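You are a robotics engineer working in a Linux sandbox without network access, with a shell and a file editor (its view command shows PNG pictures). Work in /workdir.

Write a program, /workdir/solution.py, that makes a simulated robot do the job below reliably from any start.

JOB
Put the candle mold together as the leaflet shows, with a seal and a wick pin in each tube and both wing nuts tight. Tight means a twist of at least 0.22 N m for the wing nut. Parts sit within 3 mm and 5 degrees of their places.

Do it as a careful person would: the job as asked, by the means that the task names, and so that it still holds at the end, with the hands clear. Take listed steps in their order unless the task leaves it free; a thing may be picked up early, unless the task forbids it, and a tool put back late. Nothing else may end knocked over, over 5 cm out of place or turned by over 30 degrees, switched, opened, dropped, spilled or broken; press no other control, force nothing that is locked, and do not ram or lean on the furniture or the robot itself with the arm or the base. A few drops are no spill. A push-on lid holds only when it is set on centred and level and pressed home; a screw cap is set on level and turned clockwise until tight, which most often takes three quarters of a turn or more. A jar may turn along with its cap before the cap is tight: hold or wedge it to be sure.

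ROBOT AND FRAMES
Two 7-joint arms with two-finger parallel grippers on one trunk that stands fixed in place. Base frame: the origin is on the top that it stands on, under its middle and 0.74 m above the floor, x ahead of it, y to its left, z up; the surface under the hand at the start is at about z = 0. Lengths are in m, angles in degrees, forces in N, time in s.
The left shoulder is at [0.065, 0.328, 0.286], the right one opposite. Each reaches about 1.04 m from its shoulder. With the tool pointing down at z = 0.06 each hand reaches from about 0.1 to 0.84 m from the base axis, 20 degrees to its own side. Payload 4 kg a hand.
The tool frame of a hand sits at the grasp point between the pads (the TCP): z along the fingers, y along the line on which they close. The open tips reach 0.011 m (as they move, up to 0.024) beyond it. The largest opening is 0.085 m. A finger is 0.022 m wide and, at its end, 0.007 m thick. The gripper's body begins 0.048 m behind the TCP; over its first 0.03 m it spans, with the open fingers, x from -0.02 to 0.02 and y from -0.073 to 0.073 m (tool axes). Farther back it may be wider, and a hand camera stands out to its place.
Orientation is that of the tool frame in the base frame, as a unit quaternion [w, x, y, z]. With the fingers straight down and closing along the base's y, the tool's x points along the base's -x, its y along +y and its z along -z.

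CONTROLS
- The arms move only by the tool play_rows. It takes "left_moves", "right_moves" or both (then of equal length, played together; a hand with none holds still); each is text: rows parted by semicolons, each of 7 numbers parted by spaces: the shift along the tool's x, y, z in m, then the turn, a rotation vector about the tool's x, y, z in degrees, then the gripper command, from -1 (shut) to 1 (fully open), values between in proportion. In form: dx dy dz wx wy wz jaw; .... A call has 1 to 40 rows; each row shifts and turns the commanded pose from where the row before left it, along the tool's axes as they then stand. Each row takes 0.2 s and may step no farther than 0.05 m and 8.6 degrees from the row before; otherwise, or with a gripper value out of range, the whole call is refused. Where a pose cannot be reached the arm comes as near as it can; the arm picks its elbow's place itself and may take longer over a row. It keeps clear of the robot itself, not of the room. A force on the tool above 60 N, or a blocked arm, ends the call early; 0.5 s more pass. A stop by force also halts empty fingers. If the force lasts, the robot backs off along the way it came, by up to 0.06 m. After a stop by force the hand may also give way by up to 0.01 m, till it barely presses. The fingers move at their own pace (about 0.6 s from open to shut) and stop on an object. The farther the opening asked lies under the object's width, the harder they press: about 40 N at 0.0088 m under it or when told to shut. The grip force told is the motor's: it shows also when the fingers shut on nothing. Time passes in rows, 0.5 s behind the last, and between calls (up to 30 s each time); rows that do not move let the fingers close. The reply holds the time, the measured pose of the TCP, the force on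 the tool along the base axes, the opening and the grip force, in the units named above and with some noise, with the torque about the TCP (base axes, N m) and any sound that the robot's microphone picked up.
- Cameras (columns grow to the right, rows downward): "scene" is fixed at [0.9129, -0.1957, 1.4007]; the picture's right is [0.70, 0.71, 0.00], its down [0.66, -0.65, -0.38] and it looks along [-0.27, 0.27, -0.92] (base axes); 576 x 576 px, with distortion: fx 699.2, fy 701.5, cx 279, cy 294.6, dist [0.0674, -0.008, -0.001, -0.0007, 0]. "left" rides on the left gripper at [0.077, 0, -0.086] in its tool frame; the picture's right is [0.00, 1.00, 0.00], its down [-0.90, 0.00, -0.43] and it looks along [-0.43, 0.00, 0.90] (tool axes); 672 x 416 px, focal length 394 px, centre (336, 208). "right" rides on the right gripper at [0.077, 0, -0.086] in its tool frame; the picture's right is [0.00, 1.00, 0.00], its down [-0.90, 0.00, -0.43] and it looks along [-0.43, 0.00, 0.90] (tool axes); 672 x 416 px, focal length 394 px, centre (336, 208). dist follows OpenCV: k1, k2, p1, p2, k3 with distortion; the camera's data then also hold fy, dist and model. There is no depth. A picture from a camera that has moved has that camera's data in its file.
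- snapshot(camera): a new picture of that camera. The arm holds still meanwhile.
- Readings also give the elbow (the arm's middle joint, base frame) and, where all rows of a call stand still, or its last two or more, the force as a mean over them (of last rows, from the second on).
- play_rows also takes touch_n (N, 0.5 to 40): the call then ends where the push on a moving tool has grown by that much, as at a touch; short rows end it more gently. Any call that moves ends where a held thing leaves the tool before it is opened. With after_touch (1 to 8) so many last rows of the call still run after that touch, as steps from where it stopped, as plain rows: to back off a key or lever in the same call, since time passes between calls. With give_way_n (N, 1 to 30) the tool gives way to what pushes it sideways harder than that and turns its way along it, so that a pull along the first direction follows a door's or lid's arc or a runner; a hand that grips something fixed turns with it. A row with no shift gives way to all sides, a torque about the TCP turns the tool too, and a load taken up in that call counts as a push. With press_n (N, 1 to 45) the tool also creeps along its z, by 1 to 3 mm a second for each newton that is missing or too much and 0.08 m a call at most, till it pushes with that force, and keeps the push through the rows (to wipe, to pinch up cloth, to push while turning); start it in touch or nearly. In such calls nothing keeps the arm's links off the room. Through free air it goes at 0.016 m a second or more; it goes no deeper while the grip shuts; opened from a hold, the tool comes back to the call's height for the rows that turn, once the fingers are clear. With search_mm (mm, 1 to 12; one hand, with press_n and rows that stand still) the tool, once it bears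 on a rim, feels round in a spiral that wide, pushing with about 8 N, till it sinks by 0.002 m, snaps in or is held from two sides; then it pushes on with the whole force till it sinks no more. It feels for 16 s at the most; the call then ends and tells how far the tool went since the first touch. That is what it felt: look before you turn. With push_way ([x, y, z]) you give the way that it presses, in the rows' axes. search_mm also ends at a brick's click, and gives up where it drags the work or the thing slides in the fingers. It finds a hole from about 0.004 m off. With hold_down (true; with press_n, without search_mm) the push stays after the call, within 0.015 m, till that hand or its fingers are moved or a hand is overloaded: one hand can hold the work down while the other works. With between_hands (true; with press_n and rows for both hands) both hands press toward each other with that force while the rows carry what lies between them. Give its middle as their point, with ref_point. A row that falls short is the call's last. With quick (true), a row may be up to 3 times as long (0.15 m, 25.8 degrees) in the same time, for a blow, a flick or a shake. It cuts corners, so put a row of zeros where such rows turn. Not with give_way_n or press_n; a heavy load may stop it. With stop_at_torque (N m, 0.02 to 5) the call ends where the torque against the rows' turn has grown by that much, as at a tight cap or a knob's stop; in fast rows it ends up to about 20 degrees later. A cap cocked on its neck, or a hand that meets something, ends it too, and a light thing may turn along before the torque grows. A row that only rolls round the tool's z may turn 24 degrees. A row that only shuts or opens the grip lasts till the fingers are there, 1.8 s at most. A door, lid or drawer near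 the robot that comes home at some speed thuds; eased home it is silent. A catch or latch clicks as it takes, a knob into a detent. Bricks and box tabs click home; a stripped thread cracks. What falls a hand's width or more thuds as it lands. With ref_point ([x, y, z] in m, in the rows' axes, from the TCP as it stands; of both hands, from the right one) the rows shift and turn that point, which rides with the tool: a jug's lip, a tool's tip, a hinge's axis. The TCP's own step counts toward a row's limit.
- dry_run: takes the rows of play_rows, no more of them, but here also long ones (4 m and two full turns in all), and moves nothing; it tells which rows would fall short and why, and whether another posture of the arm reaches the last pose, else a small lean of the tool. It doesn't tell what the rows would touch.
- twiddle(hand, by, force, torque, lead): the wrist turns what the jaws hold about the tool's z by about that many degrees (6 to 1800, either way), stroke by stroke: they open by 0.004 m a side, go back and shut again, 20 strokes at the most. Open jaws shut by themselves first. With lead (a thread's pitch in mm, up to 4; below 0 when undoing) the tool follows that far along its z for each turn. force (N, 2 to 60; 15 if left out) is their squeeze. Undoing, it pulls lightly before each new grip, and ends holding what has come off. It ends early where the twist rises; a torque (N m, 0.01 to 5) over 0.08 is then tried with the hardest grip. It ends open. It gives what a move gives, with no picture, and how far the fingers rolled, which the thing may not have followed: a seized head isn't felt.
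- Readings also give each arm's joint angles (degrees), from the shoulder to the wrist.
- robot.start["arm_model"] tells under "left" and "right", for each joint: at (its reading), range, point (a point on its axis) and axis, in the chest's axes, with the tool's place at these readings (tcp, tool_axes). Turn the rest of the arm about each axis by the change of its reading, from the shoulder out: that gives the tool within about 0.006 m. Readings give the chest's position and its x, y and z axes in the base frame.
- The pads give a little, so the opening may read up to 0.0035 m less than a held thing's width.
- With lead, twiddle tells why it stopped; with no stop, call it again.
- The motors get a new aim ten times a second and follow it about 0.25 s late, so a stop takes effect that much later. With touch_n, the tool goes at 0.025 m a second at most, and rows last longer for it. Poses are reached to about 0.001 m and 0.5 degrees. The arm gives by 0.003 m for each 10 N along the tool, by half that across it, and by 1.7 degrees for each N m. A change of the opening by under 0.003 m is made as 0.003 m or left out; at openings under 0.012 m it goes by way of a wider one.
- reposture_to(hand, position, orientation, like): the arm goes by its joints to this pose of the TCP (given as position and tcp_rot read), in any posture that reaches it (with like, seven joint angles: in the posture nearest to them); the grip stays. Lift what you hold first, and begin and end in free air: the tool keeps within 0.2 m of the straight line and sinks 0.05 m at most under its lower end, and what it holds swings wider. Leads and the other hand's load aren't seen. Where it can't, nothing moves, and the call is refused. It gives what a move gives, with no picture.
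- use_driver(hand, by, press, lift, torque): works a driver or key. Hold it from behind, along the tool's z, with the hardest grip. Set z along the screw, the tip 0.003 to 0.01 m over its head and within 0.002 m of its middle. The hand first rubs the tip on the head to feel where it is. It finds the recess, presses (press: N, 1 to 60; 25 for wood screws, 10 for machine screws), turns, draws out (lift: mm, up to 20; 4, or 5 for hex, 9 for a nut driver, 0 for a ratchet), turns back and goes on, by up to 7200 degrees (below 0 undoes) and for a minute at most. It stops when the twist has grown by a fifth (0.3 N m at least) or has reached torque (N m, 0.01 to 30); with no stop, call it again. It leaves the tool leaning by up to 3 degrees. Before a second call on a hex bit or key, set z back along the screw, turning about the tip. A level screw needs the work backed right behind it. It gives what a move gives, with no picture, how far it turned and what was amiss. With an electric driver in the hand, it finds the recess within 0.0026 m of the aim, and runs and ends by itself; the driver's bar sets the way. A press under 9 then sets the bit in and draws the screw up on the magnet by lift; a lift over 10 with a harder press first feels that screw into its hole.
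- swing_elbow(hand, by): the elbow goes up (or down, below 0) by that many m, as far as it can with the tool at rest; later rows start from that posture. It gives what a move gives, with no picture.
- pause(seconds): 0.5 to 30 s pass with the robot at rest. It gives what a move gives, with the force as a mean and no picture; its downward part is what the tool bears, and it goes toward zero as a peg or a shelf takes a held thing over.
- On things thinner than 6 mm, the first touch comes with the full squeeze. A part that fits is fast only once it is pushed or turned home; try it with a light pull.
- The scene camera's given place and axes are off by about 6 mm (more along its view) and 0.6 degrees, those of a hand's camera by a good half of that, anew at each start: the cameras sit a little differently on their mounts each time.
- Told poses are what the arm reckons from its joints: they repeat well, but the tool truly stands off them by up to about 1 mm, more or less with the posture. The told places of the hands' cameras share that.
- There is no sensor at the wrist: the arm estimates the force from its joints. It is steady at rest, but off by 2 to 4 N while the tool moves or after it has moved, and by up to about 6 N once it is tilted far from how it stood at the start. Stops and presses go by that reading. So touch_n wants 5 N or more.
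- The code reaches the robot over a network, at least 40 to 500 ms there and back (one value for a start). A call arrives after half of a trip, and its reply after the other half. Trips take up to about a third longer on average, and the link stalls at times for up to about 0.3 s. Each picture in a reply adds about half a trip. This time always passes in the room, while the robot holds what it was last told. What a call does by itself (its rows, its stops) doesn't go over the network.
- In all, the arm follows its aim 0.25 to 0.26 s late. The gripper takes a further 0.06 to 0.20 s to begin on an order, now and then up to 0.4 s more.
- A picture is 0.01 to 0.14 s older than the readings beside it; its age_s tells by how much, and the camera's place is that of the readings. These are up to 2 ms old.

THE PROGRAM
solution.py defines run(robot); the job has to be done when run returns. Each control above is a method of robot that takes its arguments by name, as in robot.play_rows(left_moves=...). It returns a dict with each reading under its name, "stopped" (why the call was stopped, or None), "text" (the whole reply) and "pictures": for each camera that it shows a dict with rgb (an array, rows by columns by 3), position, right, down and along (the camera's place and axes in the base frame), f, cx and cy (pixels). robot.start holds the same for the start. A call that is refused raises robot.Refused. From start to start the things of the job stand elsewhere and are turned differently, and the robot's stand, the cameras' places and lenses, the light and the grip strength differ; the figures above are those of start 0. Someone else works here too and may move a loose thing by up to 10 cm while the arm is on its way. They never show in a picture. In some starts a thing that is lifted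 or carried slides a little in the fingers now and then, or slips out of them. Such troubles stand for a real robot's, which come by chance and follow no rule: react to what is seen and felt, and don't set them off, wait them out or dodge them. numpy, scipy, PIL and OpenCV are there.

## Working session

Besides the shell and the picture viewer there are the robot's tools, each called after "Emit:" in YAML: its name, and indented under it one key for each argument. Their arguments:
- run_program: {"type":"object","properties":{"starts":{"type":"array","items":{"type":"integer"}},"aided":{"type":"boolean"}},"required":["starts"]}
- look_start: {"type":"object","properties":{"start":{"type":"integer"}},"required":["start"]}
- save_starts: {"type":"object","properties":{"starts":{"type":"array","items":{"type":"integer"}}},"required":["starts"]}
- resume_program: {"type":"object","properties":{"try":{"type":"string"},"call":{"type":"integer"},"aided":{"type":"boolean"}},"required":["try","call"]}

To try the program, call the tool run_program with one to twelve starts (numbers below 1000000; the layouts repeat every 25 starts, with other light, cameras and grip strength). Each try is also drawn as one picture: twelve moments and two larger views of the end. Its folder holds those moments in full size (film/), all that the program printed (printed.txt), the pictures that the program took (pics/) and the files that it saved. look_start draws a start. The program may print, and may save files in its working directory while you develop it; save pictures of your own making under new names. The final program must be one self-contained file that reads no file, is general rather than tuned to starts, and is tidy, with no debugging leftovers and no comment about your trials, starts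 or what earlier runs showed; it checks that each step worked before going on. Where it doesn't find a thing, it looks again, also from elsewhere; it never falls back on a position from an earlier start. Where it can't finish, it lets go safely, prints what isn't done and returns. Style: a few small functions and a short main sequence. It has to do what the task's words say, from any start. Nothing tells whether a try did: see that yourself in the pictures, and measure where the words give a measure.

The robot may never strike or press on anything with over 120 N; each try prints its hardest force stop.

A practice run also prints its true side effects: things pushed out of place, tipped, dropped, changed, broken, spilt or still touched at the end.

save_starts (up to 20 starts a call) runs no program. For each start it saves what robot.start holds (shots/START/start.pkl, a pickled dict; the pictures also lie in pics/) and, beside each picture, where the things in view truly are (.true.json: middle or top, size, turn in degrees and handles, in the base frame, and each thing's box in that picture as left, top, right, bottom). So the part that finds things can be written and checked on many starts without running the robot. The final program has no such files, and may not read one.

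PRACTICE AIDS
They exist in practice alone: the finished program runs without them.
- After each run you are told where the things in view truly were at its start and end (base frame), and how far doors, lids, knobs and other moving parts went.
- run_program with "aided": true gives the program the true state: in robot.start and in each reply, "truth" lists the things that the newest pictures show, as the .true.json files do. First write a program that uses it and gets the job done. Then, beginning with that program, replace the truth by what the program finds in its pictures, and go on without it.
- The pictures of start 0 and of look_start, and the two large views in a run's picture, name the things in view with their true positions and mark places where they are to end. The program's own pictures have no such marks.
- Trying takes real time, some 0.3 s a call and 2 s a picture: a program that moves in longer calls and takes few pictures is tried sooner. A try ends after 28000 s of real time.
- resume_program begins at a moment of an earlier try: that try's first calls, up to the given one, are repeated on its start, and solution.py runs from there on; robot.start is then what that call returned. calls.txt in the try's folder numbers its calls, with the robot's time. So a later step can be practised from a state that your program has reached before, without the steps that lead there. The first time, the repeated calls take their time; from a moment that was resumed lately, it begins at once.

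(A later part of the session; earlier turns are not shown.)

```bash
cd /workdir && cat src/c_vision.py src/d_find.py
```

```text
# ---------------------------------------------------------------- pictures

def colour_masks(rgb):
    """Sorts the pixels by the ratios of their channels, which shading leaves nearly alone."""
    smooth = cv2.GaussianBlur(rgb, (0, 0), 0.7) + 4
    rg, gb = np.log(smooth[..., 0] / smooth[..., 1]), np.log(smooth[..., 1] / smooth[..., 2])
    light = smooth.mean(axis=2)
    red = (rg > 0.5) & (rg - gb > 0.28)
    brass = (gb - rg > 0.38) & (gb > 0.45) & (rg < 0.22 + 0.2 * gb)
    green = (rg < -0.07) & (gb - rg > 0.2)
    grey = ~green & (gb < 0.19) & (rg < 0.16)
    copper = ~red & ~brass & (rg > 0.34) & (gb > 0.5)
    white = grey & (light > 130)
    rough = cv2.blur(abs(rgb.mean(axis=2) - cv2.blur(light, (5, 5))), (15, 15)) > 7
    return {"red": red, "brass": brass, "green": green, "copper": copper, "grey": grey, "white": white,
            "dark": grey & (light < 100), "black": light < 55,
            "wood": ~(red | brass | green | grey | copper) & (light > 85),
            "ridge": (cv2.morphologyEx(light, cv2.MORPH_TOPHAT, np.ones((7, 7))) > 0.22 * light) & (gb < 0.3),
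            "print": rough & (cv2.blur(white.astype(np.float32), (15, 15)) > 0.35)}


def white_balance(picture):
    """Gains for the three channels that give the mat its usual green."""
    smooth = cv2.GaussianBlur(picture["rgb"].astype(np.float32), (0, 0), 1.5) + 4
    rg, gb = np.log(smooth[..., 0] / smooth[..., 1]), np.log(smooth[..., 1] / smooth[..., 2])
    mat = (gb - rg > 0.24) & (rg < -0.03)
    return np.exp([-0.19 - np.median(rg[mat]), 0, np.median(gb[mat]) - 0.165]) if mat.mean() > 0.01 else np.ones(3)


def camera_frame(picture):
    axes = np.column_stack([picture["right"], picture["down"], picture["along"]])
    return pose(picture["position"], Rotation.from_matrix(axes).as_matrix())


class View:
    """A picture with the pose of its camera and a mask of what the hand hides."""

    def __init__(self, picture, tint=1.0, correction=np.eye(4)):
        self.rgb = (picture["rgb"] * tint).astype(np.float32)
        self.masks = colour_masks(self.rgb)
        self.told = camera_frame(picture)
        self.frame = self.told @ correction
        self.focal = np.array([picture["f"], picture.get("fy", picture["f"])], float)
        self.centre = np.array([picture["cx"], picture["cy"]], float)
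        self.lens = np.append(np.asarray(picture.get("dist", ()), float), np.zeros(5))[:5]
        self.hidden = np.zeros(self.rgb.shape[:2], np.uint8)

    @property
    def eye(self):
        return self.frame[:3, 3]

    def bend(self, flat):
        if not self.lens.any():
            return flat
        k1, k2, p1, p2, k3 = self.lens
        x, y = flat[..., 0], flat[..., 1]
        r2 = np.minimum(x * x + y * y, 2.0)
        gain = 1 + r2 * (k1 + r2 * (k2 + r2 * k3))
        return np.stack([x * gain + 2 * p1 * x * y + p2 * (r2 + 2 * x * x),
                         y * gain + p1 * (r2 + 2 * y * y) + 2 * p2 * x * y], axis=-1)

    def pixels(self, points):
        local = (points - self.eye) @ self.frame[:3, :3]
        return self.centre + self.focal * self.bend(local[..., :2] / np.maximum(local[..., 2:], 0.005))

    def on_level(self, pixel, height):
        """The point at this height that the pixel shows."""
        flat = seen = (np.asarray(pixel, float) - self.centre) / self.focal
        for _ in range(5):
            flat = flat + seen - self.bend(flat)
        ray = self.frame[:3, :3] @ np.append(flat, 1)
        return self.eye + ray * (height - self.eye[2]) / min(ray[2], -1e-3)

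    def scale(self, point):
        """Pixels to the metre at this point."""
        return self.focal[0] / max((point - self.eye) @ self.frame[:3, 2], 0.02)

    def sample(self, image, pixels):
        spots = pixels.reshape(len(pixels), -1, 2).astype(np.float32)
        values = cv2.remap(image.astype(np.float32, copy=False), spots, None, cv2.INTER_LINEAR)
        return values.reshape(pixels.shape[:-1] + image.shape[2:])

    def cells(self, pixels):
        """The nearest columns and rows, and whether they show the room."""
        height, width = self.hidden.shape
        columns, rows = (np.clip(pixels[..., k] + 0.5, 0, size - 1).astype(int) for k, size in enumerate((width, height)))
        inside = (columns > 3) & (columns < width - 4) & (rows > 3) & (rows < height - 4)
        return columns, rows, inside & (self.hidden[rows, columns] == 0)

    def shows(self, pixels):
        return self.cells(pixels)[2]

    def silhouette(self, solids, frame):
        mask = np.zeros_like(self.hidden)
        for solid in solids:
            hull = cv2.convexHull(np.int32(np.clip(self.pixels(carry(frame, solid)), -4000, 4000) * 8))
            cv2.fillConvexPoly(mask, hull, 1, shift=3)
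        return mask

    def hide(self, solids, frame, margin=3):
        self.hidden |= cv2.dilate(self.silhouette(solids, frame), np.ones((2 * margin + 1,) * 2, np.uint8))


def hull_points(view, solid, frame):
    """Evenly spaced points on a solid's outline, their outward normals, and the outline in pixels."""
    pixels = view.pixels(carry(frame, solid))
    order = cv2.convexHull(pixels.astype(np.float32), returnPoints=False).ravel()
    order = np.append(order, order[0])
    sides = np.diff(pixels[order], axis=0)
    lengths = np.linalg.norm(sides, axis=1) + 1e-9
    normals = np.c_[sides[:, 1], -sides[:, 0]] / lengths[:, None]
    marks = np.append(0, np.cumsum(lengths))
    count = int(np.clip(marks[-1] / 2.5, 16, 160))
    along = (np.arange(count) + 0.5) * marks[-1] / count
    k = np.searchsorted(marks, along) - 1
    part = ((along - marks[k]) / lengths[k])[:, None]
    return solid[order[k]] * (1 - part) + solid[order[k + 1]] * part, normals[k], (pixels[order[:-1]], normals)


def contour(view, shape, frame):
    """Points of the shape that show as edges, their normals in the picture, and which lie on its outline."""
    hulls = [hull_points(view, solid, frame) for solid in shape.solids]
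    found = []
    for own, (points, normals, _) in enumerate(hulls):
        pixels, free = view.pixels(carry(frame, points)), np.ones(len(points), bool)
        for other, (_, _, (corners, outward)) in enumerate(hulls):
            if other != own:
                free &= (pixels @ outward.T - (corners * outward).sum(axis=1)).max(axis=1) > 0.3 * np.sign(own - other)
        found.append((points[free], normals[free], np.ones(free.sum(), bool)))
    eye = carry(inverse(frame), view.eye)
    for x, y, z, radius, facing, hole in shape.circles:
        centre = MM * np.array([x, y, z])
        if facing * unit(eye - centre)[2] > 0.2:
            steps = int(np.clip(2.5 * radius * MM * view.scale(carry(frame, centre)), 12, 80))
            points = lathe((radius, z), at=(x, y), steps=steps)
            pixels = view.pixels(carry(frame, points))
            tangents = np.roll(pixels, -1, axis=0) - np.roll(pixels, 1, axis=0)
            normals = hole * facing * np.c_[tangents[:, 1], -tangents[:, 0]]
            found.append((points, normals / (np.linalg.norm(normals, axis=1)[:, None] + 1e-9), np.zeros(steps, bool)))
    points, normals, outer = (np.concatenate(column) for column in zip(*found))
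    shown = view.shows(view.pixels(carry(frame, points)))
    return points[shown], normals[shown], outer[shown]


def nearest_edges(view, shape, pixels, normals, outer, reach):
    """For each point: the offset along its normal to the likeliest edge, and that edge's weight."""
    offsets = np.arange(-reach - 1.5, reach + 1.6, 0.5)
    lines = pixels[:, None] + offsets[:, None] * normals[:, None]
    aside = np.c_[-normals[:, 1], normals[:, 0]][:, None]
    profile = sum(view.sample(view.rgb, lines + k * aside) for k in (-1, 0, 1)) / 3
    step = profile[:, 3:] - profile[:, :-3]
    strength, offsets = np.linalg.norm(step, axis=2), (offsets[3:] + offsets[:-3]) / 2
    score = np.sqrt(strength) * np.exp(-0.25 * (offsets / reach) ** 2)
    gate = np.ones_like(score)
    if shape.colour in view.masks:
        spots = pixels[:, None] + offsets[:, None] * normals[:, None]
        inside, outside = (view.sample(view.masks[shape.colour], spots + k * normals[:, None]) for k in (-2, 2.5))
        gate[outer] = (0.25 + 0.75 * inside * (1 - 0.7 * outside))[outer]
    gate[~outer] = np.where(step.sum(axis=2) < 0, 1, 0.25)[~outer] if shape is not PAN else 1
    peaks = (strength[:, 1:-1] >= strength[:, 2:]) & (strength[:, 1:-1] > strength[:, :-2])
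    rows, k = np.arange(len(pixels)), ((score * gate)[:, 1:-1] * peaks).argmax(axis=1) + 1
    before, at, after = (strength[rows, k + d] for d in (-1, 0, 1))
    fine = np.clip(0.25 * (before - after) / np.minimum(before - 2 * at + after, -1e-6), -0.25, 0.25)
    return offsets[k] + fine, peaks[rows, k - 1] * gate[rows, k] * np.clip((at - 8) / 16, 0, 1)


def adjust(sights, spread, reach):
    """Finds the numbers that bring the outlines onto the pictures' edges.

    sights are (view, shape, numbers -> pose); spread says how far from zero each number is expected.
    Returns the numbers and the share of the outlines that lies on edges.
    """
    numbers, spread, share = np.zeros(len(spread)), np.maximum(spread, 1e-7), 0.0
    for width in [max(reach * 0.6 ** k, 2.0) for k in range(int(np.log(max(reach, 2) / 2) / 0.51) + 4)]:
        slopes, gaps, hits = [np.diag(1 / spread)], [-numbers / spread], []
        for view, shape, place in sights:
            points, normals, outer = contour(view, shape, place(numbers))
            if len(points) < 6:
                continue
            pixels = view.pixels(carry(place(numbers), points))
            offsets, weights = nearest_edges(view, shape, pixels, normals, outer, width)
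            hits.append(weights * (abs(offsets) < 1.2))
            weights = np.sqrt(weights) / (1 + (2 * offsets / width) ** 2) / (0.5 * width)
            moved = [view.pixels(carry(place(numbers + step), points)) - pixels for step in 1e-6 * np.eye(len(spread))]
            slopes.append(np.einsum("kij,ij,i->ik", moved, normals, weights) / 1e-6)
            gaps.append(offsets * weights)
        if not hits:
            return numbers, 0.0
        numbers = numbers + np.linalg.lstsq(np.vstack(slopes), np.concatenate(gaps), rcond=None)[0]
        share = np.concatenate(hits).mean()
    return numbers, share


def locate(views, shape, guess, shift, tilt, reach=6, axes=None):
    """Refines a pose; shift (mm) and tilt (degrees) bound it along and about the given axes (else its own)."""
    pivot = pose(carry(guess, shape.solids[0].mean(axis=0)), (guess if axes is None else axes)[:3, :3])
    rest = inverse(pivot) @ guess

    def place(numbers):
        return pivot @ nudge(numbers) @ rest

    spread = np.append(MM * np.broadcast_to(shift, 3), np.radians(np.broadcast_to(tilt, 3)))
    numbers, share = adjust([(view, shape, place) for view in views], spread, reach)
    return place(numbers), share


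# ---------------------------------------------------------------- finding things

def patch(xs, ys, z, columns, rows):
    """A level grid of points; the bounds are in mm."""
    return block(np.linspace(*xs, columns), np.linspace(*ys, rows), (z,))


def evidence(views, colour, points):
    """For each point, the share of the pictures showing it in which it has this colour."""
    votes, counts = np.zeros((2, *points.shape[:-1]), np.float32)
    for view in views:
        columns, rows, shown = view.cells(view.pixels(points))
        votes += view.masks[colour][rows, columns] & shown
        counts += shown
    return votes / (counts + 0.1 * min(len(views), 6))


def sweep(views, marks, centre, spans, cell, headings, floor=None):
    """Slides and turns a pattern of (colour, weight, points) about a centre; lists its best scores and poses."""
    pad = int(max(np.linalg.norm(points[:, :2], axis=1).max() for _, _, points in marks) / cell) + 1
    xs, ys = (cell * np.arange(-int(span / cell) - pad, int(span / cell) + pad + 1) for span in spans)
    grid = carry(centre, np.stack(np.broadcast_arrays(xs[:, None], ys, 0.0), axis=-1))
    if floor:
        grid[..., 2] = floor(grid)
    layer = lru_cache(lambda colour, z: evidence(views, colour, grid + z * Z))
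    scores = np.zeros((len(headings), len(xs) - 2 * pad, len(ys) - 2 * pad), np.float32)
    for score, degrees in zip(scores, headings):
        for colour, weight, points in marks:
            for x, y, z in carry(turn(Z, degrees), points):
                i, j = pad + round(x / cell), pad + round(y / cell)
                score += weight / len(points) * layer(colour, round(z, 3))[i:i + len(score), j:j + score.shape[1]]
    best = cv2.GaussianBlur(scores.max(axis=0), (0, 0), 0.8)
    peaks = np.argwhere((best == cv2.dilate(best, np.ones((11, 11)))) & (best > 0))
    return [(best[i, j], pose(grid[i + pad, j + pad], (centre @ turn(Z, headings[scores[:, i, j].argmax()]))[:3, :3]))
            for i, j in sorted(peaks, key=lambda peak: -best[tuple(peak)])[:12]]


def leaflet_face(xs, ups, columns, rows):
    return carry(pose([0, -0.0965, 0]) @ turn(X, 63), patch(xs, ups, 0, columns, rows))


def leaflet_rim(outside):
    xs = (-210 - outside, 210 + outside)
    return np.vstack([leaflet_face(xs, (-outside, 297 + outside), 9, 2), leaflet_face(xs, (25, 275), 2, 6)])


BOARD_MARKS = [("wood", 1, patch((-392, 392), (-162, 102), 0, 8, 4)),
               ("green", 1, np.vstack([patch((-390, 390), (-182, 122), -9, 8, 2), patch((-412, 412), (-150, 90), -9, 2, 4)])),
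               ("grey", 1, patch((-149, 149), (-37, 37), 12, 7, 2)),
               ("wood", 0.5, np.vstack([patch((-145, 145), (-52, 52), 0, 5, 2), patch((-164, 164), (-30, 30), 0, 2, 2)]))]
LEAFLET_MARKS = [("print", 2, leaflet_face((-180, 180), (25, 275), 8, 6)), ("print", -1, leaflet_rim(35)),
                 ("white", 1, leaflet_rim(-6)), ("white", -1, leaflet_rim(8))]


def resting(shape, tilt, lift=0.0):
    """The pose of a shape that rests, so tilted, with its middle over the origin."""
    frame = turn(X, tilt) @ pose(-shape.middle)
    return shifted(frame, Z * (lift * MM - carry(frame, shape.corners)[:, 2].min()))


def marks_of(shape, rest):
    """How a resting shape looks from above: its colour within its outline and not around it."""
    if shape is TUBE and rest[2, 2] > 0.9:
        return [("ridge", 1, lathe((19, 100), steps=24)), ("ridge", -0.5, lathe((13, 100), (25, 100), steps=12)),
                ("dark", 0.3, lathe((12, 100), steps=8)), ("dark", -0.3, lathe((25, 100), steps=12))]
    corners = carry(rest, shape.corners) / MM
    hulls = [cv2.convexHull(np.float32(carry(rest, solid)[:, :2] / MM)) for solid in shape.solids]
    grid = block(*[np.arange(corners[:, k].min() - 7, corners[:, k].max() + 7, 2) for k in (0, 1)],
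                 (carry(rest, shape.solids[0])[:, 2].mean() / MM,))
    depth = np.array([max(cv2.pointPolygonTest(hull, point[:2] / MM, True) for hull in hulls) for point in grid])
    colour = "grey" if shape is TUBE else shape.colour
    marks = [(colour, weight, np.random.default_rng(0).permutation(grid[where])[:80])
             for weight, where in ((1, depth > 1), (-1, (depth < -3) & (depth > -6.5)))]
    if shape is PIN and is_lying(rest):
        marks += [("grey", weight, carry(rest, block(xs, (0,), range(10, 116, 7)))) for weight, xs in ((1, (0,)), (-1, (-7, 7)))]
    return marks


RESTS = {SEAL: ((0, 0), (180, 0), (104, 0)), PIN: ((0, 0), (88, 0)), TUBE: ((0, 0), (90, 0)),
         PAN: ((0, 8.5),), WASHER: ((0, 10.5), (0, 0)), NUT: ((98, 0), (114, 0), (0, 0))}


def lowest(shape, frame):
    return carry(frame, shape.corners)[:, 2].min()


def is_above(floor, shape, frame):
    return lowest(shape, frame) > floor(carry(frame, shape.corners)).min() - 4 * MM


def is_lying(frame):
    return abs(frame[2, 2]) < 0.7


def at_rest(shape, frame, floor):
    """The nearest pose in which the shape would rest on level ground."""
    middle, axis = carry(frame, shape.middle), frame[:3, 2]
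    level = floor(middle)
    tilt, lift = min(RESTS[shape], key=lambda rest: abs(rest[0] - angle_between(axis, Z)) +
                     abs(rest[1] - (lowest(shape, frame) - level) / MM))
    upright = (turn(Z, heading(axis)) @ turn(Y, tilt))[:3, 2]
    frame = pose(middle) @ aligning(axis, upright) @ pose(-middle) @ frame
    return shifted(frame, Z * (level + lift * MM - lowest(shape, frame)))


def first_good(fits):
    """Of (pose, share) pairs the first, unless a later one fits clearly better."""
    return max(enumerate(fits), key=lambda item: item[1][1] - 0.07 * min(item[0], 1) - 0.03 * min(item[0], 2))[1]


def best_fit(fits):
    return max(fits, key=lambda fit: fit[1])


def best_views(views, point, count):
    showing = [view for view in views if view.shows(view.pixels(point))]
    return sorted(showing, key=lambda view: -view.scale(point))[:count]


def standing_pin(views, guess, sockets):
    """The pose of a pin that leans in one of the sockets, from where its head is."""
    head = carry(guess, PIN.solids[0].mean(axis=0))
    foot = min(sockets, key=lambda socket: apart(socket, head))
    starts = [[*head[:2], foot[2]], *(foot + lathe((6, 0), steps=6))]
    frame, share = best_fit(locate(views, PIN, pose(start), (4, 4, 0), 0, 12) for start in starts)
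    frame = pose(foot) @ aligning(Z, frame[:3, 3] - foot + Z * PIN.solids[0][:, 2].mean())
    spin = turn(Z, heading((inverse(frame) @ guess)[:3, 0]))
    return frame @ spin, share * (angle_between(frame[:3, 2], Z) < 8)


def standing_nut(views, guess, shift):
    return best_fit(locate(views, NUT, guess @ turn(Z, spin), shift, (0, 0, 15), 8) for spin in range(0, 180, 30))


def refit(views, shape, guess, floor, sockets, tilt=10):
    """Refines the pose of a thing that lies about; tilt bounds how far it may be from the guess."""
    if shape is PIN and guess[2, 2] > 0.9:
        return standing_pin(views, guess, sockets)
    if shape is NUT and guess[2, 2] > 0.9:
        return standing_nut(views, at_rest(NUT, guess, floor), (4, 4, 0))
    fit = partial(locate, views, WHOLE_PIN if shape is PIN else shape)
    fits = [fit(at_rest(shape, guess, floor), (4, 4, 0), (10 * is_lying(guess), 0, 8), 8, turn(Z, heading(guess[:3, 2]))),
            fit(guess, (4, 4, 0.3 * tilt), (tilt, tilt, 8), 8, np.eye(4))]
    if max(share for _, share in fits) < 0.75 and len(views) > 1:
        middle = carry(guess, shape.middle) + 4 * MM * Z
        fits += [fit(turned(guess, axis, degrees, middle), 4, tilt, 8)
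                 for axis in (guess[:3, 0], np.cross(guess[:3, 0], Z)) for degrees in (-16, 16)]
    return first_good([(frame, share * is_above(floor, shape, frame)) for frame, share in fits])


def fit_in_place(views, shape, goal):
    """The pose of a part that should be in this place of the mold, and how well the pictures bear that out."""
    if shape is PIN:
        return standing_pin(views, goal, [goal[:3, 3]])
    if shape is NUT:
        return best_fit(standing_nut(views, shifted(goal, Z * up * MM), (0.7, 0.7, 3)) for up in (0, 6))
    fits = [locate(views, shape, goal, (2, 2, 1), 0.5, 6)]
    if fits[0][1] < 0.5 and len(views) > 1:
        fits += [locate(views, shape, turned(shifted(goal, 2 * MM * Z), axis, 8, goal[:3, 3]), 2, 4, 8)
                 for axis in lathe((1, 0), steps=8)]
    return first_good(fits)


def sightings(views, shape, centre, spans, floor, sockets):
    """The poses of all that looks like this shape around a centre, the likeliest first."""
    found = []
    for tilt, lift in RESTS[shape]:
        rest = resting(shape, tilt, lift)
        round_one = tilt in (0, 180) and shape not in (PAN, NUT)
        headings = [0] if round_one else np.arange(0, 360, 3 if shape in (PAN, PIN) else 12)
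        for score, place in sweep(views, marks_of(shape, rest), centre, spans, 2.5 * MM, headings, floor):
            near = best_views(views, carry(place @ rest, shape.solids[0].mean(axis=0)), 5)
            if score > (0.12 if shape is TUBE and round_one else 0.3) and len(near) >= (1 if shape is PIN and round_one else 2):
                frame, share = refit(near, shape, place @ rest, floor, sockets)
                found.append((share + min(score, 0.5), frame))
    return [frame for merit, frame in sorted(found, key=lambda item: -item[0]) if merit > 0.9]
```

```bash
cd /workdir && cat src/e_arm.py src/f_bench.py
```

```text
# ---------------------------------------------------------------- room to move

CELL = 2 * MM
MARGINS = (2 * MM, 4 * MM, 8 * MM, 14 * MM, 24 * MM)
CEILING = 0.16
HEADROOM = 0.02


class Ground:
    """The heights of all things as seen from above, widened by each of MARGINS."""

    def __init__(self, solids):
        heights = np.zeros((850, 1000), np.float32)
        for solid in sorted(solids, key=lambda solid: solid[:, 2].max()):
            cv2.fillConvexPoly(heights, cv2.convexHull(self.cells(solid)[:, ::-1].copy()), float(solid[:, 2].max()))
        self.maps = []
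        for more in np.diff(MARGINS, prepend=0):
            heights = cv2.dilate(heights, cv2.getStructuringElement(cv2.MORPH_ELLIPSE, (2 * round(more / CELL) + 1,) * 2))
            self.maps.append(heights)

    @staticmethod
    def cells(points):
        return np.clip((points[..., :2] + (0.4, 1.0)) / CELL + 0.5, 0, (849, 999)).astype(np.int32)

    def heights(self, points, level):
        cells = self.cells(points)
        return self.maps[level][cells[..., 0], cells[..., 1]]

    def clearance(self, points):
        """The widest margin with which the points can come straight down to where they are; else 0."""
        free = 0.0
        for level, margin in enumerate(MARGINS):
            points = points[points[:, 2] < self.heights(points, -1)]
            if np.any(points[:, 2] < self.heights(points, level)):
                break
            free = margin
        return free

    def rise(self, points):
        """How far the points have to go up to travel safely."""
        return np.max(np.maximum(self.heights(points, -1), CEILING) + HEADROOM - points[:, 2])


# ---------------------------------------------------------------- an arm

OPEN = 0.085
STILL = np.zeros(6)


def balls(start, end, radius, count):
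    """A row of balls (x, y, z, radius)."""
    return np.linspace([*start, radius], [*end, radius], count)


class Arm:
    """One arm with its gripper and camera."""

    def __init__(self, robot, side):
        self.robot, self.side = robot, side
        model = robot.start["arm_model"][side]
        joints = np.array([*model["point"], model["tcp"]]) + robot.start["chest position"]
        self.shoulder = np.append(joints[0, :2], joints[1, 2])
        self.upper, self.fore, self.hand = np.linalg.norm(np.diff(joints[1::2], axis=0), axis=1)
        self.read(robot.start)
        picture = robot.start["pictures"][side]
        self.mount = inverse(self.pose) @ camera_frame(picture)
        self.tint = white_balance(picture)
        self.correction = np.eye(4)
        self.gap = OPEN
        self.load = self.grip = self.plan = None
        self.obstacles = balls(*MAST, 0.03, 30)
        self.mishaps = []

    def read(self, reply):
        axes = Rotation.from_quat(np.roll(reply[self.side + "_tcp_rot"], -1)).as_matrix()
        self.pose = pose(reply[self.side + "_position"], axes)
        self.opening = reply[self.side + "_gripper_width"]
        self.force = np.array(reply[self.side + "_wrist_force"])
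        self.elbow = np.array(reply[self.side + "_elbow"])
        self.angles = reply[self.side + "_joint angles"]
        self.stopped = reply["stopped"]

    def text(self, rows):
        jaw = 2 * self.gap / OPEN - 1
        return {self.side + "_moves": ";".join(" ".join(f"{value:.6f}" for value in (*row, jaw)) for row in rows)}

    def play(self, rows, **options):
        """Plays the rows; without options, being stopped is trouble."""
        for first in range(0, len(rows), 40):
            self.read(self.robot.play_rows(**self.text(rows[first:first + 40]), **options))
            if self.stopped and not options:
                raise Trouble(f"the {self.side} arm was stopped: {self.stopped}")
            if self.stopped:
                break

    def rows(self, goals, pace=0.045, swing=8.4):
        rows, here = [], self.pose
        for goal in goals:
            shift, roll = goal[:3, 3] - here[:3, 3], rotation_between(here, goal)
            count = int(max(np.linalg.norm(shift) / pace, np.linalg.norm(roll) / swing)) + 1
            for k in range(count):
                axes = here[:3, :3] @ Rotation.from_rotvec(roll * k / count, degrees=True).as_matrix()
                rows.append(np.append(shift @ axes, roll) / count)
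            here = goal
        return rows

    def move(self, *goals, pace=0.045, **options):
        """Goes straight from pose to pose and comes to rest."""
        self.play(self.rows(goals, pace) + [STILL], **options)

    def is_at(self, goal, distance, degrees):
        return np.linalg.norm((self.pose - goal)[:3, 3]) < distance and twist(self.pose, goal) < degrees

    def settle(self, goal):
        """Goes to a pose in free air, as exactly as it can."""
        for _ in range(3):
            self.move(goal, pace=0.01)
            if self.is_at(goal, 0.5 * MM, 0.3):
                break

    def feel(self, goal, force=8, pace=0.02):
        """Goes toward a pose until something is in the way; returns how far above it the tool stays."""
        self.move(goal, pace=pace, touch_n=force)
        return self.pose[2, 3] - goal[2, 3]

    def lower(self, goal):
        """Goes over a pose and gently down to it; nothing should be in the way."""
        over = shifted(goal, Z * max(self.pose[2, 3] - goal[2, 3], 0))
        if not self.is_at(over, 1.5 * MM, 1):
            self.move(over, pace=0.02)
        for _ in range(2 * self.is_at(over, 6 * MM, 3)):
            if self.feel(goal) < 2 * MM and self.is_at(goal, 5 * MM, 3):
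                return
        self.mishaps.append(goal)
        raise Trouble(f"something is in the {self.side} hand's way")

    def lift(self, by):
        self.move(shifted(self.pose, Z * by), pace=0.015)

    def jaws(self, gap):
        self.gap = gap
        self.play([STILL])

    def look(self):
        picture = self.robot.snapshot(camera=self.side)["pictures"][self.side]
        view = View(picture, self.tint, self.correction)
        self.pose = view.told @ inverse(self.mount)
        view.hide(finger_solids(self.opening), self.pose)
        return view

    def polar(self, frame):
        """A pose as radius, bearing and height about the shoulder, and the tool's two leans and its roll."""
        offset = frame[:3, 3] - self.shoulder
        local = turn(Z, -heading(offset)) @ pose(axes=frame[:3, :3])
        swing = aligning(-Z, local[:3, 2])
        return np.array([np.hypot(*offset[:2]), heading(offset), frame[2, 3],
                         *rotation_between(np.eye(4), swing)[:2], heading((inverse(swing) @ local)[:3, 0])])

    def from_polar(self, radius, bearing, height, sideways, inward, roll):
        swing = nudge([radius, 0, height, *np.radians([sideways, inward, 0])])
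        return pose([*self.shoulder[:2], 0]) @ turn(Z, bearing) @ swing @ tool_pose((0, 0, 0), roll)

    def joints(self, frame):
        """The wrist, and the elbow at its highest, for this pose of the tool."""
        wrist = frame[:3, 3] - self.hand * frame[:3, 2]
        span, way = np.linalg.norm(wrist - self.shoulder), unit(wrist - self.shoulder)
        along = min((self.upper ** 2 - self.fore ** 2 + span ** 2) / (2 * span), self.upper)
        return wrist, self.shoulder + along * way + np.sqrt(self.upper ** 2 - along ** 2) * unit(Z - way * way[2])

    def reaches(self, frame):
        wrist, elbow = self.joints(frame)
        across = unit(np.cross(wrist - self.shoulder, Z))
        elbow_ahead = (elbow - self.shoulder) @ np.cross(Z, across)
        if elbow_ahead < 0.03 or not 0.27 < np.linalg.norm(wrist - self.shoulder) < self.upper + self.fore - 0.012:
            return False
        hinge = np.cross(frame[:3, 2], unit(wrist - elbow))
        return (hinge @ across > 0.25 and angle_between(wrist - elbow, frame[:3, 2]) < 108
                and angle_between(hinge, frame[:3, 1]) < 155 and abs(self.polar(frame)[5]) < 150 and self.is_clear(frame))

    def body(self, frame):
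        """Balls that cover the arm and the hand for this pose of the tool."""
        wrist, elbow = self.joints(frame)
        return np.vstack([balls(self.shoulder * (1, 1, 0), self.shoulder, 0.05, 8),
                          balls(self.shoulder, 0.75 * self.shoulder + 0.25 * elbow, 0.08, 3),
                          balls(self.shoulder, elbow, 0.06, 10), balls(elbow, wrist, 0.06, 8),
                          np.c_[carry(frame, HAND_BALLS[:, :3]), HAND_BALLS[:, 3]]])

    def is_clear(self, frame):
        body = self.body(frame)
        return np.all(cdist(body[:, :3], self.obstacles[:, :3]) > body[:, 3:] + self.obstacles[:, 3])

    def dislike(self, frame):
        """How awkward a pose is; one that has led to trouble is worse."""
        troubles = sum(apart(frame[:3, 3], bad[:3, 3]) < 0.025 and twist(frame, bad) < 25 for bad in self.mishaps)
        return angle_between(frame[:3, 2], -Z) / 60 + abs(self.polar(frame)[5]) / 200 + 2 * troubles

    def links(self, frame):
        """Points along the underside of the upper arm and the forearm."""
        wrist, elbow = self.joints(frame)
        spine = np.vstack([np.linspace(self.shoulder, elbow, 15)[5:], np.linspace(elbow, wrist, 12)])
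        across = 0.04 * unit(np.cross(wrist - self.shoulder, Z))
        return np.vstack([spine - 0.06 * Z, spine - 0.05 * Z + across, spine - 0.05 * Z - across])

    def cloud(self):
        """Points all over the hand and what it holds, in the tool frame."""
        if self.load is None:
            return hand_cloud(0.0, OPEN)
        return np.vstack([hand_cloud(0.0, OPEN), carry(self.grip, part_cloud(self.load.shape))])

    def arc(self, a, b):
        """Poses a row apart between two polar poses, without the first."""
        length = np.linalg.norm([a[0] - b[0], np.radians(a[1] - b[1]) * max(a[0], b[0]), a[2] - b[2]])
        turning = np.linalg.norm([*(a - b)[3:5], a[1] + a[5] - b[1] - b[5]])
        return [self.from_polar(*c) for c in np.linspace(a, b, int(max(length / 0.042, turning / 7.8)) + 2)[1:]]

    def route(self, start, goal, ground, cloud):
        """Poses that lead up from the start, round the shoulder above all things, and to the goal or above it."""
        a, b = (self.polar(shifted(end, Z * max(ground.rise(carry(end, cloud)), 0))) for end in (start, goal))
        poses = self.arc(a, b)
        if not all(map(self.is_clear, poses)):
            c, d = (np.array([min(end[0], 0.52), np.clip(end[1], -65, 65), *end[2:]]) for end in (a, b))
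            poses = self.arc(a, c) + self.arc(c, d) + self.arc(d, b)
        poses.insert(0, self.from_polar(*a))
        rises = np.pad([ground.rise(carry(frame, cloud)) for frame in poses], 1)
        return [shifted(frame, Z * max(*rises[k:k + 3], 0)) for k, frame in enumerate(poses)]

    def travel(self, goal, ground):
        """Goes to the goal or, where that lies low, to a safe height above it."""
        if abs(self.angles[2]) > 75 and self.load is None:
            self.unwind()
        poses = self.route(self.pose, goal, ground, self.cloud())
        climb = [poses[0]] * 2 if poses[0][2, 3] > self.pose[2, 3] + 0.02 else []
        self.glide(climb + poses[1:])

    def glide(self, poses):
        """Goes through poses that lie close together; turning the tool lowers the elbow, so it stops to raise that."""
        while poses:
            sway = [abs(self.polar(frame) - self.polar(self.pose)) @ (0, 0, 0, 1 / 15, 0, 1 / 130) for frame in poses]
            count = next((k + 1 for k in range(len(poses)) if sway[k] > 1), len(poses))
            self.move(*poses[:count])
            self.raise_elbow()
            poses = poses[count:]

    def raise_elbow(self):
        if self.joints(self.pose)[1][2] - self.elbow[2] > 0.025:
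            self.read(self.robot.swing_elbow(hand=self.side, by=0.3))

    def home(self):
        return self.from_polar(0.45, np.copysign(85, self.shoulder[1]), 0.42, 0, 0, 0)

    def unwind(self):
        """Goes up and home in the plain posture, with the elbow high."""
        self.move(shifted(self.pose, Z * max(0.4 - self.pose[2, 3], 0)))
        bearing = -abs(self.polar(self.home())[1])
        self.read(self.robot.reposture_to(hand=self.side, position=self.home()[:3, 3].tolist(),
                                          orientation=quaternion(self.home()), like=[bearing, 20, 0, 80, 0, 80, 0]))

    def viewpoints(self, target, distance, ground, sideways=(0,)):
        """The safe poses from which the camera sees the target from this far, or a little farther."""
        found = []
        for leans in product(sideways, (20, 0, -20, -40), range(-120, 121, 30)):
            axes = self.from_polar(0, heading(target - self.shoulder), 0, *leans)
            camera = axes @ self.mount
            frame = shifted(axes, target - carry(camera, distance * Z))
            more = max(ground.rise(carry(frame, self.cloud())), 0) / max(-camera[2, 2], 0.1)
            frame = shifted(frame, -more * camera[:3, 2])
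            sight = np.linspace(target, carry(frame, self.mount[:3, 3]), 12)[7:]
            if (camera[2, 2] < -0.72 and more < 0.13 and self.reaches(frame)
                    and ground.rise(carry(frame, self.cloud())) < MM
                    and ground.clearance(np.vstack([self.links(frame), sight])) == MARGINS[-1]):
                found.append(frame)
        return found if len(found) > 1 or len(sideways) > 1 else self.viewpoints(target, distance, ground, (0, -22, 22))

    def tour(self, targets, count, distance, ground):
        """Takes pictures that show the targets, and the room just above them, from as many sides as can be."""
        aims = 0.8 * targets + 0.2 * targets.mean(axis=0)
        stops = [frame for aim in aims for frame in self.viewpoints(aim, distance, ground)]
        if not stops:
            return []
        cameras = np.array(stops) @ self.mount
        rays = np.vstack([targets, targets + 0.1 * Z]) - cameras[:, None, :3, 3]
        right, down, depth = np.moveaxis(rays @ cameras[:, :3, :3], -1, 0)
        rays /= np.linalg.norm(rays, axis=2, keepdims=True)
        worth = (abs(right) < 0.72 * depth) & (abs(down + 0.1 * depth) < 0.34 * depth)
        worth = worth * distance / np.maximum(depth, distance) * np.clip(-rays[..., 2] - 0.5, 0, 0.35)
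        rolls, roll = np.array([self.polar(frame)[5] for frame in stops]), self.polar(self.pose)[5]
        chosen = []
        for _ in range(count):
            best = np.argmax(worth.sum(axis=1) / (1 + abs(rolls - roll) / 1000))
            chosen.append(best)
            novelty = 0.6 * np.minimum(np.linalg.norm(rays - rays[best], axis=2) / 0.7, 1) + 0.01
            worth = worth * np.where(worth[best] > 0, novelty, 1)
        views = []
        while chosen:
            here = self.polar(self.pose)
            nearest = min(chosen, key=lambda k: np.linalg.norm((self.polar(stops[k]) - here) * (200, 2, 0, 1, 1, 1)))
            chosen.remove(nearest)
            self.travel(stops[nearest], ground)
            views.append(self.look())
        return views


# ---------------------------------------------------------------- what is where

@dataclass(eq=False)
class Part:
    shape: Shape
    frame: np.ndarray
    placed: bool = False

    @property
    def middle(self):
        return carry(self.frame, self.shape.middle)

    @property
    def solids(self):
        return [carry(self.frame, solid) for solid in self.shape.solids + self.shape.trim]


class Bench:
    """The two arms, the mold's base, the leaflet and the parts."""

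    def __init__(self, robot):
        self.robot = robot
        self.arms = [Arm(robot, "left"), Arm(robot, "right")]
        for arm, other in (self.arms, self.arms[::-1]):
            arm.obstacles = np.vstack([arm.obstacles, other.body(other.home())])
        self.base = self.leaflet = None
        self.parts = []
        self.in_doubt = False

    def ground(self, without=None):
        solids = [lathe((52, 0), (52, 90), at=foot[:2] / MM) for foot in (MAST[0], *(arm.shoulder for arm in self.arms))]
        solids += [carry(self.base, solid) for solid in (BOARD, STOOLS, *BASE.solids, *FITTINGS)]
        solids += [carry(self.leaflet, solid) for solid in LEAFLET]
        carried = [without] + [arm.load for arm in self.arms]
        return Ground(solids + [solid for part in self.parts if part not in carried for solid in part.solids])

    def floor(self, shape):
        """The height of what a thing of this shape may lie on, as a function of the place."""
        pans = [part.solids[0] for part in self.parts if part.shape is PAN and part.placed and shape is not PAN]
        return partial(Ground([carry(self.base, solid) for solid in (BOARD, *BASE.solids)] + pans).heights, level=0)

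    def sockets(self):
        """Where the foot of a standing pin can be."""
        return [*carry(self.base, HOLDERS), *(part.frame[:3, 3] for part in self.having(SEAL, placed=True))]

    def having(self, shape, placed):
        return [part for part in self.parts if part.shape is shape and part.placed == placed]

    def place_of(self, part):
        """The place in the mold that the part is nearest to."""
        goals = [self.base @ pose(place) for place in PLACES[part.shape]]
        return min(goals, key=lambda goal: apart(goal[:3, 3], part.middle))

    def use(self, arm):
        """Takes the other arm out of this one's way."""
        for other in self.arms:
            if other is not arm and np.linalg.norm((other.pose - other.home())[:3, 3]) > 0.02:
                other.travel(other.home(), self.ground())

    def tour(self, arm, targets, count, distance):
        self.use(arm)
        views = arm.tour(np.reshape(targets, (-1, 3)), count, distance, self.ground())
        for view in views:
            view.hide(LEAFLET, self.leaflet)
        return views

    def close_views(self, target, first=None):
        """Two pictures of a place from near by, taken by this arm if it can."""
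        for arm, distance in product(sorted(self.arms, key=lambda arm: arm is not first), (0.24, 0.32)):
            if arm.viewpoints(target, distance, self.ground()):
                return self.tour(arm, target, 2, distance)
        raise Trouble("no camera gets near enough")

    def find_board(self):
        """Finds the board and the leaflet roughly, with the scene camera."""
        for _ in range(3):
            picture = self.robot.snapshot(camera="scene")["pictures"]["scene"]
            view = View(picture, white_balance(picture))
            boards = sweep([view], BOARD_MARKS, pose([0.5, 0, 0.009]), (0.4, 0.5), 0.008, np.arange(0, 360, 3))
            if boards and boards[0][0] > 1.5:
                self.base = boards[0][1]
                facing = pose([*self.base[:2, 3], 0]) @ turn(Z, heading(view.eye - self.base[:3, 3]) + 90)
                self.leaflet = sweep([view], LEAFLET_MARKS, facing, (0.45, 0.45), 0.007, np.arange(-110, 111, 3))[0][1]
                self.arms.sort(key=lambda arm: apart(arm.shoulder, self.base[:3, 3]))
                return
        raise Trouble("the board with the mold's base is not to be seen")

    def calibrate(self, arm, views):
        """Finds how the arm's camera truly sits; returns the pose of the base as this arm then sees it."""
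        def seen_in(view):
            return lambda n: view.frame @ inverse(view.frame @ nudge(n[:6])) @ self.base @ nudge([*n[6:9], 0, 0, n[9]])

        spread = [0.004] * 3 + [0.006] * 3 + [0.01, 0.01, 0.0005, 0.02]
        numbers, share = adjust([(view, BASE, seen_in(view)) for view in views], spread, 12)
        if share < 0.5:
            raise Trouble(f"the {arm.side} camera does not show the mold's base")
        arm.correction = arm.correction @ nudge(numbers[:6])
        for view in views:
            view.frame = view.told @ arm.correction
        return self.base @ nudge([*numbers[6:9], 0, 0, numbers[9]])

    def move_base(self, base):
        """Takes note of the base's pose; what is fitted to it goes along."""
        for part in self.parts:
            if part.placed:
                part.frame = base @ inverse(self.base) @ part.frame
        self.base = base

    def hide_fitted(self, view):
        """Hides the tubes and the pan that stand on the base, so that what shows of it can be judged alone."""
        for part in self.having(TUBE, placed=True) + self.having(PAN, placed=True):
            view.hide(part.solids, np.eye(4), margin=1)
        return view

    def get_bearings(self):
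        """Finds the base exactly, calibrates both hand cameras on it and finds the parts."""
        self.find_board()
        (near, far), rough = self.arms, self.base
        far_views, views = (self.tour(arm, carry(self.base, 0.012 * Z), 5, 0.32) for arm in (far, near))
        for _, base in sweep(views, BOARD_MARKS, self.base, (0.05, 0.05), 0.004, np.arange(-6, 7))[:1]:
            self.base = base
        self.base = self.calibrate(near, views)
        self.leaflet = self.base @ inverse(rough) @ self.leaflet
        views += self.overview(near, 1.0)
        self.base = self.calibrate(near, views)
        self.calibrate(far, far_views)
        self.survey(views)

    def look_again(self):
        """Finds the loose parts anew, and the base, which may have been shifted."""
        views = self.overview(self.arms[0], 1.0)
        self.survey(views)
        base, share = locate([*map(self.hide_fitted, views)], BASE, self.base, (5, 5, 0), (0, 0, 2), 10)
        if share > 0.4:
            self.move_base(base)
        self.in_doubt = False

    def overview(self, arm, size):
        return self.tour(arm, carry(self.base, patch((-470, 470), (-250, 160), 10, 9, 4) * size), 14, 0.41 * size)

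    def survey(self, views):
        """Finds all loose parts; while any is missing, it looks from more sides and farther out."""
        for arm, size in ((self.arms[1], 1.0), (self.arms[0], 1.3), (self.arms[1], 1.3), (None, 0)):
            self.recognise(views)
            if len(self.parts) == sum(KIT.values()) or arm is None:
                return
            views = views + self.overview(arm, size)

    def recognise(self, views):
        self.parts = [part for part in self.parts if part.placed]
        centre = self.base @ pose([0, -0.04, 0])
        for shape, count in KIT.items():
            known = self.having(shape, placed=True)
            if len(known) < count:
                for frame in sightings(views, shape, centre, (0.64, 0.38), self.floor(shape), self.sockets()):
                    part = Part(shape, frame)
                    if len(known) < count and all(np.linalg.norm(part.middle - other.middle) > 0.022 for other in known):
                        known.append(part)
                        self.parts.append(part)

    def inspect(self, part, views, tilt=10):
        """Brings a part's pose up to date."""
        shape, floor, sockets = part.shape, self.floor(part.shape), self.sockets()
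        guesses = [part.frame]
        if len(views) > 1:
            guesses += sightings(views, shape, pose([*part.middle[:2], 0]), (0.035, 0.035), floor, sockets)[:1]
        frame, share = first_good([refit(views, shape, guess, floor, sockets, tilt) for guess in guesses])
        if share < 0.35:
            raise Trouble(f"the {part.shape.name} is not where it was")
        part.frame = frame
```

```bash
cd /workdir && cat src/g_plan.py
```

```text
# ---------------------------------------------------------------- choosing how to take a part

@dataclass(eq=False)
class Hold:
    """The pads close on a width at a height on an axis, that spot lying at one of depths behind their tips (mm)."""
    height: float
    depths: tuple
    width: float
    squeeze: float = 0.0
    spins: tuple = (90,)
    leans: tuple = (0, 165)
    slides: tuple = (0, 4, -4, 7, -7)
    axis: np.ndarray = field(default_factory=pose)
    rough: bool = False

    def grip(self, spin, lean, slide, depth):
        """A pose of the tool in the part's frame; slide is how far off the pads' middle the spot lies."""
        tool = self.axis @ tool_pose(Z * self.height * MM, spin, lean)
        return tool @ pose([slide * MM, 0, depth * MM - tip_reach(self.width * MM)])

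    def grips(self):
        """Lists (cost, grip), the plainest first."""
        leans = [lean for lean in np.arange(-165, 166, 7.5) if self.leans[0] <= abs(lean) <= self.leans[1]]
        choices = product(self.spins, leans, self.slides, self.depths)
        return sorted(((abs(lean) / 15 + abs(slide) / 4.5 + 1.5 * self.depths.index(depth),
                        self.grip(spin, lean, slide, depth)) for spin, lean, slide, depth in choices), key=lambda item: item[0])

    def has(self, opening):
        """Whether this opening of the shut fingers tells that they hold the part."""
        less, more = (13, 16) if self.rough else (4.5, max(3, 0.18 * self.width))
        return max(self.width - less, 2) < opening / MM < self.width + more


HOLDS = {SEAL: Hold(10.8, (3.8, 2), 34.6, 31), PIN: Hold(127.8, (7.3, 5, 3), 12.8), TUBE: Hold(87.5, (12.5, 7), 40),
         PAN: Hold(8.5, (6.5, 4.3), 54, spins=(0,), leans=(0, 30)), WASHER: Hold(1.75, (4, 1.05), 24, leans=(0, 30)),
         NUT: Hold(17, (4.8, 2.6), 2.8, spins=(0,), leans=(0, 0))}
WING_TIPS = Hold(16.5, (11, 5), 36, leans=(0, 45))
FINGER_TIPS = Hold(17.5, (0,), 0, leans=(0, 30))
STANDING = {SEAL: (0, 40, 60), PIN: (), TUBE: (0,), PAN: (0,), WASHER: (0,), NUT: (0,)}
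LYING = {PIN: 88, TUBE: 90}


def under(nut, height):
    """A level frame, given in the nut's, on the ground under a point of its axis and with y along the wings."""
    spot = [*carry(nut.frame, Z * height * MM)[:2], lowest(NUT, nut.frame)]
    return inverse(nut.frame) @ pose(spot) @ turn(Z, heading(nut.frame[:3, 0]) + 90)


def across_wings(nut, aslant=True):
    """The hold on a nut's wing tips; held aslant, a lying nut can be tipped up."""
    if not is_lying(nut.frame):
        return WING_TIPS
    leans, slides = ((15, 30), (6.5, -6.5)) if aslant else ((0, 0), (0, 4, -4, 7, -7))
    return Hold(4, (1.3, -0.5), 36, spins=(0, 180), leans=leans, slides=slides, axis=under(nut, 16.5))


def end_to_end(nut):
    """A rough hold along a lying nut's axis, good enough to shift it."""
    return Hold(7, (6.2, 3.7, 1.2, -1.8, -3.8), 22, spins=(90, 270, 75, 105, 255, 285), leans=(0, 45),
                axis=under(nut, 11), rough=True)


@dataclass
class Stance:
    """A part's pose, the opening with which the fingers come or go there, and how easy that is."""
    ease: float
    frame: np.ndarray
    gap: float


@dataclass
class Plan:
    ease: float
    arm: Arm
    part: Part
    hold: Hold
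    grip: np.ndarray
    start: Stance
    end: Stance


def alike(shape, frame):
    """The poses in which the shape looks just as it does in this one."""
    frames = [frame @ turn(Z, spin) for spin in range(0, 360, 180 if shape in (PAN, NUT) else 15)]
    return frames + [frame @ pose(2 * shape.middle) @ turn(X, 180) for frame in frames if shape in (TUBE, WASHER)]


def stances(arm, frames, hold, grip, ground, play=-0.4 * MM):
    """Yields a stance for each of the frames at which the hand has room, when raised by play."""
    for frame in frames:
        tool = shifted(frame @ grip, Z * play)
        if tool[2, 2] > -0.48 or not arm.reaches(tool):
            continue
        for extra, cost in ((16, 0), (8, 1.5)):
            gap = (hold.width + extra) * MM
            room = ground.clearance(np.vstack([carry(tool, hand_cloud(hold.width * MM, gap)), arm.links(tool)]))
            if room and arm.reaches(shifted(tool, Z * max(CEILING + HEADROOM - frame[2, 3], 0.03))):
                yield Stance(np.log2(min(room / MM, 14)) - cost - arm.dislike(tool), frame, gap)
                break


def easiest(options):
    return max(filter(None, options), key=lambda option: option.ease, default=None)


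def best_plan(bench, part, hold, ends=None):
    """The easiest way to take a part and to let it go at one of ends(arm, grip, ground); None if there is none."""
    ground, best = bench.ground(without=part), None
    for (cost, grip), (rank, arm) in product(hold.grips(), enumerate(bench.arms)):
        cost, bar = cost + 2 * rank, best.ease if best else -np.inf
        start = 7 - cost > bar and easiest(stances(arm, alike(part.shape, part.frame), hold, grip, ground))
        if start and start.ease + 3.5 - cost > bar:
            end = easiest(ends(arm, grip, ground)) if ends else start
            if end and start.ease + end.ease - cost > bar:
                best = Plan(start.ease + end.ease - cost, arm, part, hold, grip, start, end)
    return best


def plan_seating(bench, part, goal):
    """A plan that takes the part straight to its place."""
    hold = HOLDS[part.shape]
    frames = [frame for frame in alike(part.shape, goal) if frame[2, 2] > 0]
    play = (7 if part.shape is WASHER else 2.5) * MM
    return best_plan(bench, part, hold, lambda arm, grip, ground: stances(arm, frames, hold, grip, ground, play))


def free_spots(bench, part):
    """Roomy spots on the board, the best first."""
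    ground, spots = bench.ground(without=part), carry(bench.base, patch((-350, 350), (-135, 75), 0, 29, 8))
    around = lathe((0, 1), (13, 1), (26, 1), (40, 35), (50, 35), steps=16)
    spots = [spot for spot in spots if ground.clearance(spot + around) and apart(spot, part.middle) > 0.03]
    return sorted(spots, key=lambda spot: apart(spot, bench.base[:3, 3]) - 10 * ground.clearance(spot + around)
                  - 10 * ground.clearance(spot + lathe((80, 50))))[:30]


def tipped(shape, frame, tilt):
    """The pose of a lying shape after it has been tipped to this tilt and set down over the origin."""
    axis = frame[:3, 2]
    frame = turn(np.cross(axis, Z), angle_between(axis, Z) - tilt) @ pose(axes=frame[:3, :3]) @ pose(-shape.middle)
    return shifted(frame, -Z * lowest(shape, frame))


def on_free_spots(bench, part, rests, step=30):
    """Lists (cost, pose) for these poses over the origin, moved to the free spots and turned in steps."""
    ground, cloud = bench.ground(without=part), part_cloud(part.shape)
    choices = product(enumerate(free_spots(bench, part)), enumerate(rests), range(0, 360, step))
    poses = [(rank / 12 + k / 2, pose(spot) @ turn(Z, degrees) @ rest) for (rank, spot), (k, rest), degrees in choices]
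    return [(cost, frame) for cost, frame in poses if ground.clearance(carry(frame, cloud) + MM * Z) > 0.005]


def plan_shifting(bench, part, hold, poses):
    """A plan that sets the part down in one of these (cost, pose)."""
    def ends(arm, grip, ground):
        best = -np.inf
        for cost, frame in sorted(poses, key=lambda item: item[0]):
            if best < 3 - cost:
                for stance in stances(arm, alike(part.shape, frame), hold, grip, ground, 1.5 * MM):
                    best = max(best, stance.ease - cost)
                    yield Stance(stance.ease - cost, stance.frame, stance.gap)

    return best_plan(bench, part, hold, ends)


def plan_standing(bench, part):
    """A plan that stands the part up, or tips it up so far that it settles on its foot."""
    shape = part.shape
    hold = across_wings(part) if shape is NUT else HOLDS[shape]
    if shape is NUT and is_lying(part.frame):
        rests = [tipped(NUT, part.frame, tilt) for tilt in (30, 37)]
    else:
        rests = [resting(shape, tilt) for tilt in STANDING[shape] if tilt < angle_between(part.frame[:3, 2], Z) + 1]
    step = 360 if len(rests) == 1 and shape not in (PAN, NUT) else 30
    return plan_shifting(bench, part, hold, on_free_spots(bench, part, rests, step))


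def against_board(bench, seal):
    """Lists (cost, pose) for a seal on its side, where the board's edge keeps it from falling on its top."""
    ground, cloud = bench.ground(without=seal), part_cloud(SEAL)
    poses = [bench.base @ pose(spot) @ turn(Z, 180 * (spot[1] < 0)) @ resting(SEAL, 103)
             for spot in patch((-360, 360), (-179, 119), -9, 25, 2)]
    return [(0, frame) for frame in poses if ground.clearance(carry(frame, cloud) + 10 * MM * Z) > 0.01]


def plan_laying(bench, part):
    """A plan that lays the part where there is room to take it aslant."""
    shape, ground, poses = part.shape, bench.ground(without=part), []
    if shape is SEAL:
        return (plan_shifting(bench, part, HOLDS[SEAL], against_board(bench, part)) or
                plan_shifting(bench, part, HOLDS[SEAL], on_free_spots(bench, part, [resting(SEAL, 180)], 360)))
    if shape is NUT and is_lying(part.frame):
        rest, holds, later = tipped(NUT, part.frame, 97), [across_wings(part, aslant=False), end_to_end(part)], WING_TIPS
    elif shape in LYING:
        rest, holds, later = resting(shape, LYING[shape]), [HOLDS[shape]], HOLDS[shape]
    else:
        return None
    for cost, frame in on_free_spots(bench, part, [rest]):
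        handy = easiest(stance for side in (-1, 1) for stance in stances(
            bench.arms[0], [frame, frame @ turn(Z, 180)], later, later.grip(90, 52.5 * side, -7 * side, 0), ground, 8 * MM))
        if handy:
            poses.append((cost + 3 - handy.ease, frame))
    return easiest(plan_shifting(bench, part, hold, poses) for hold in holds)
```

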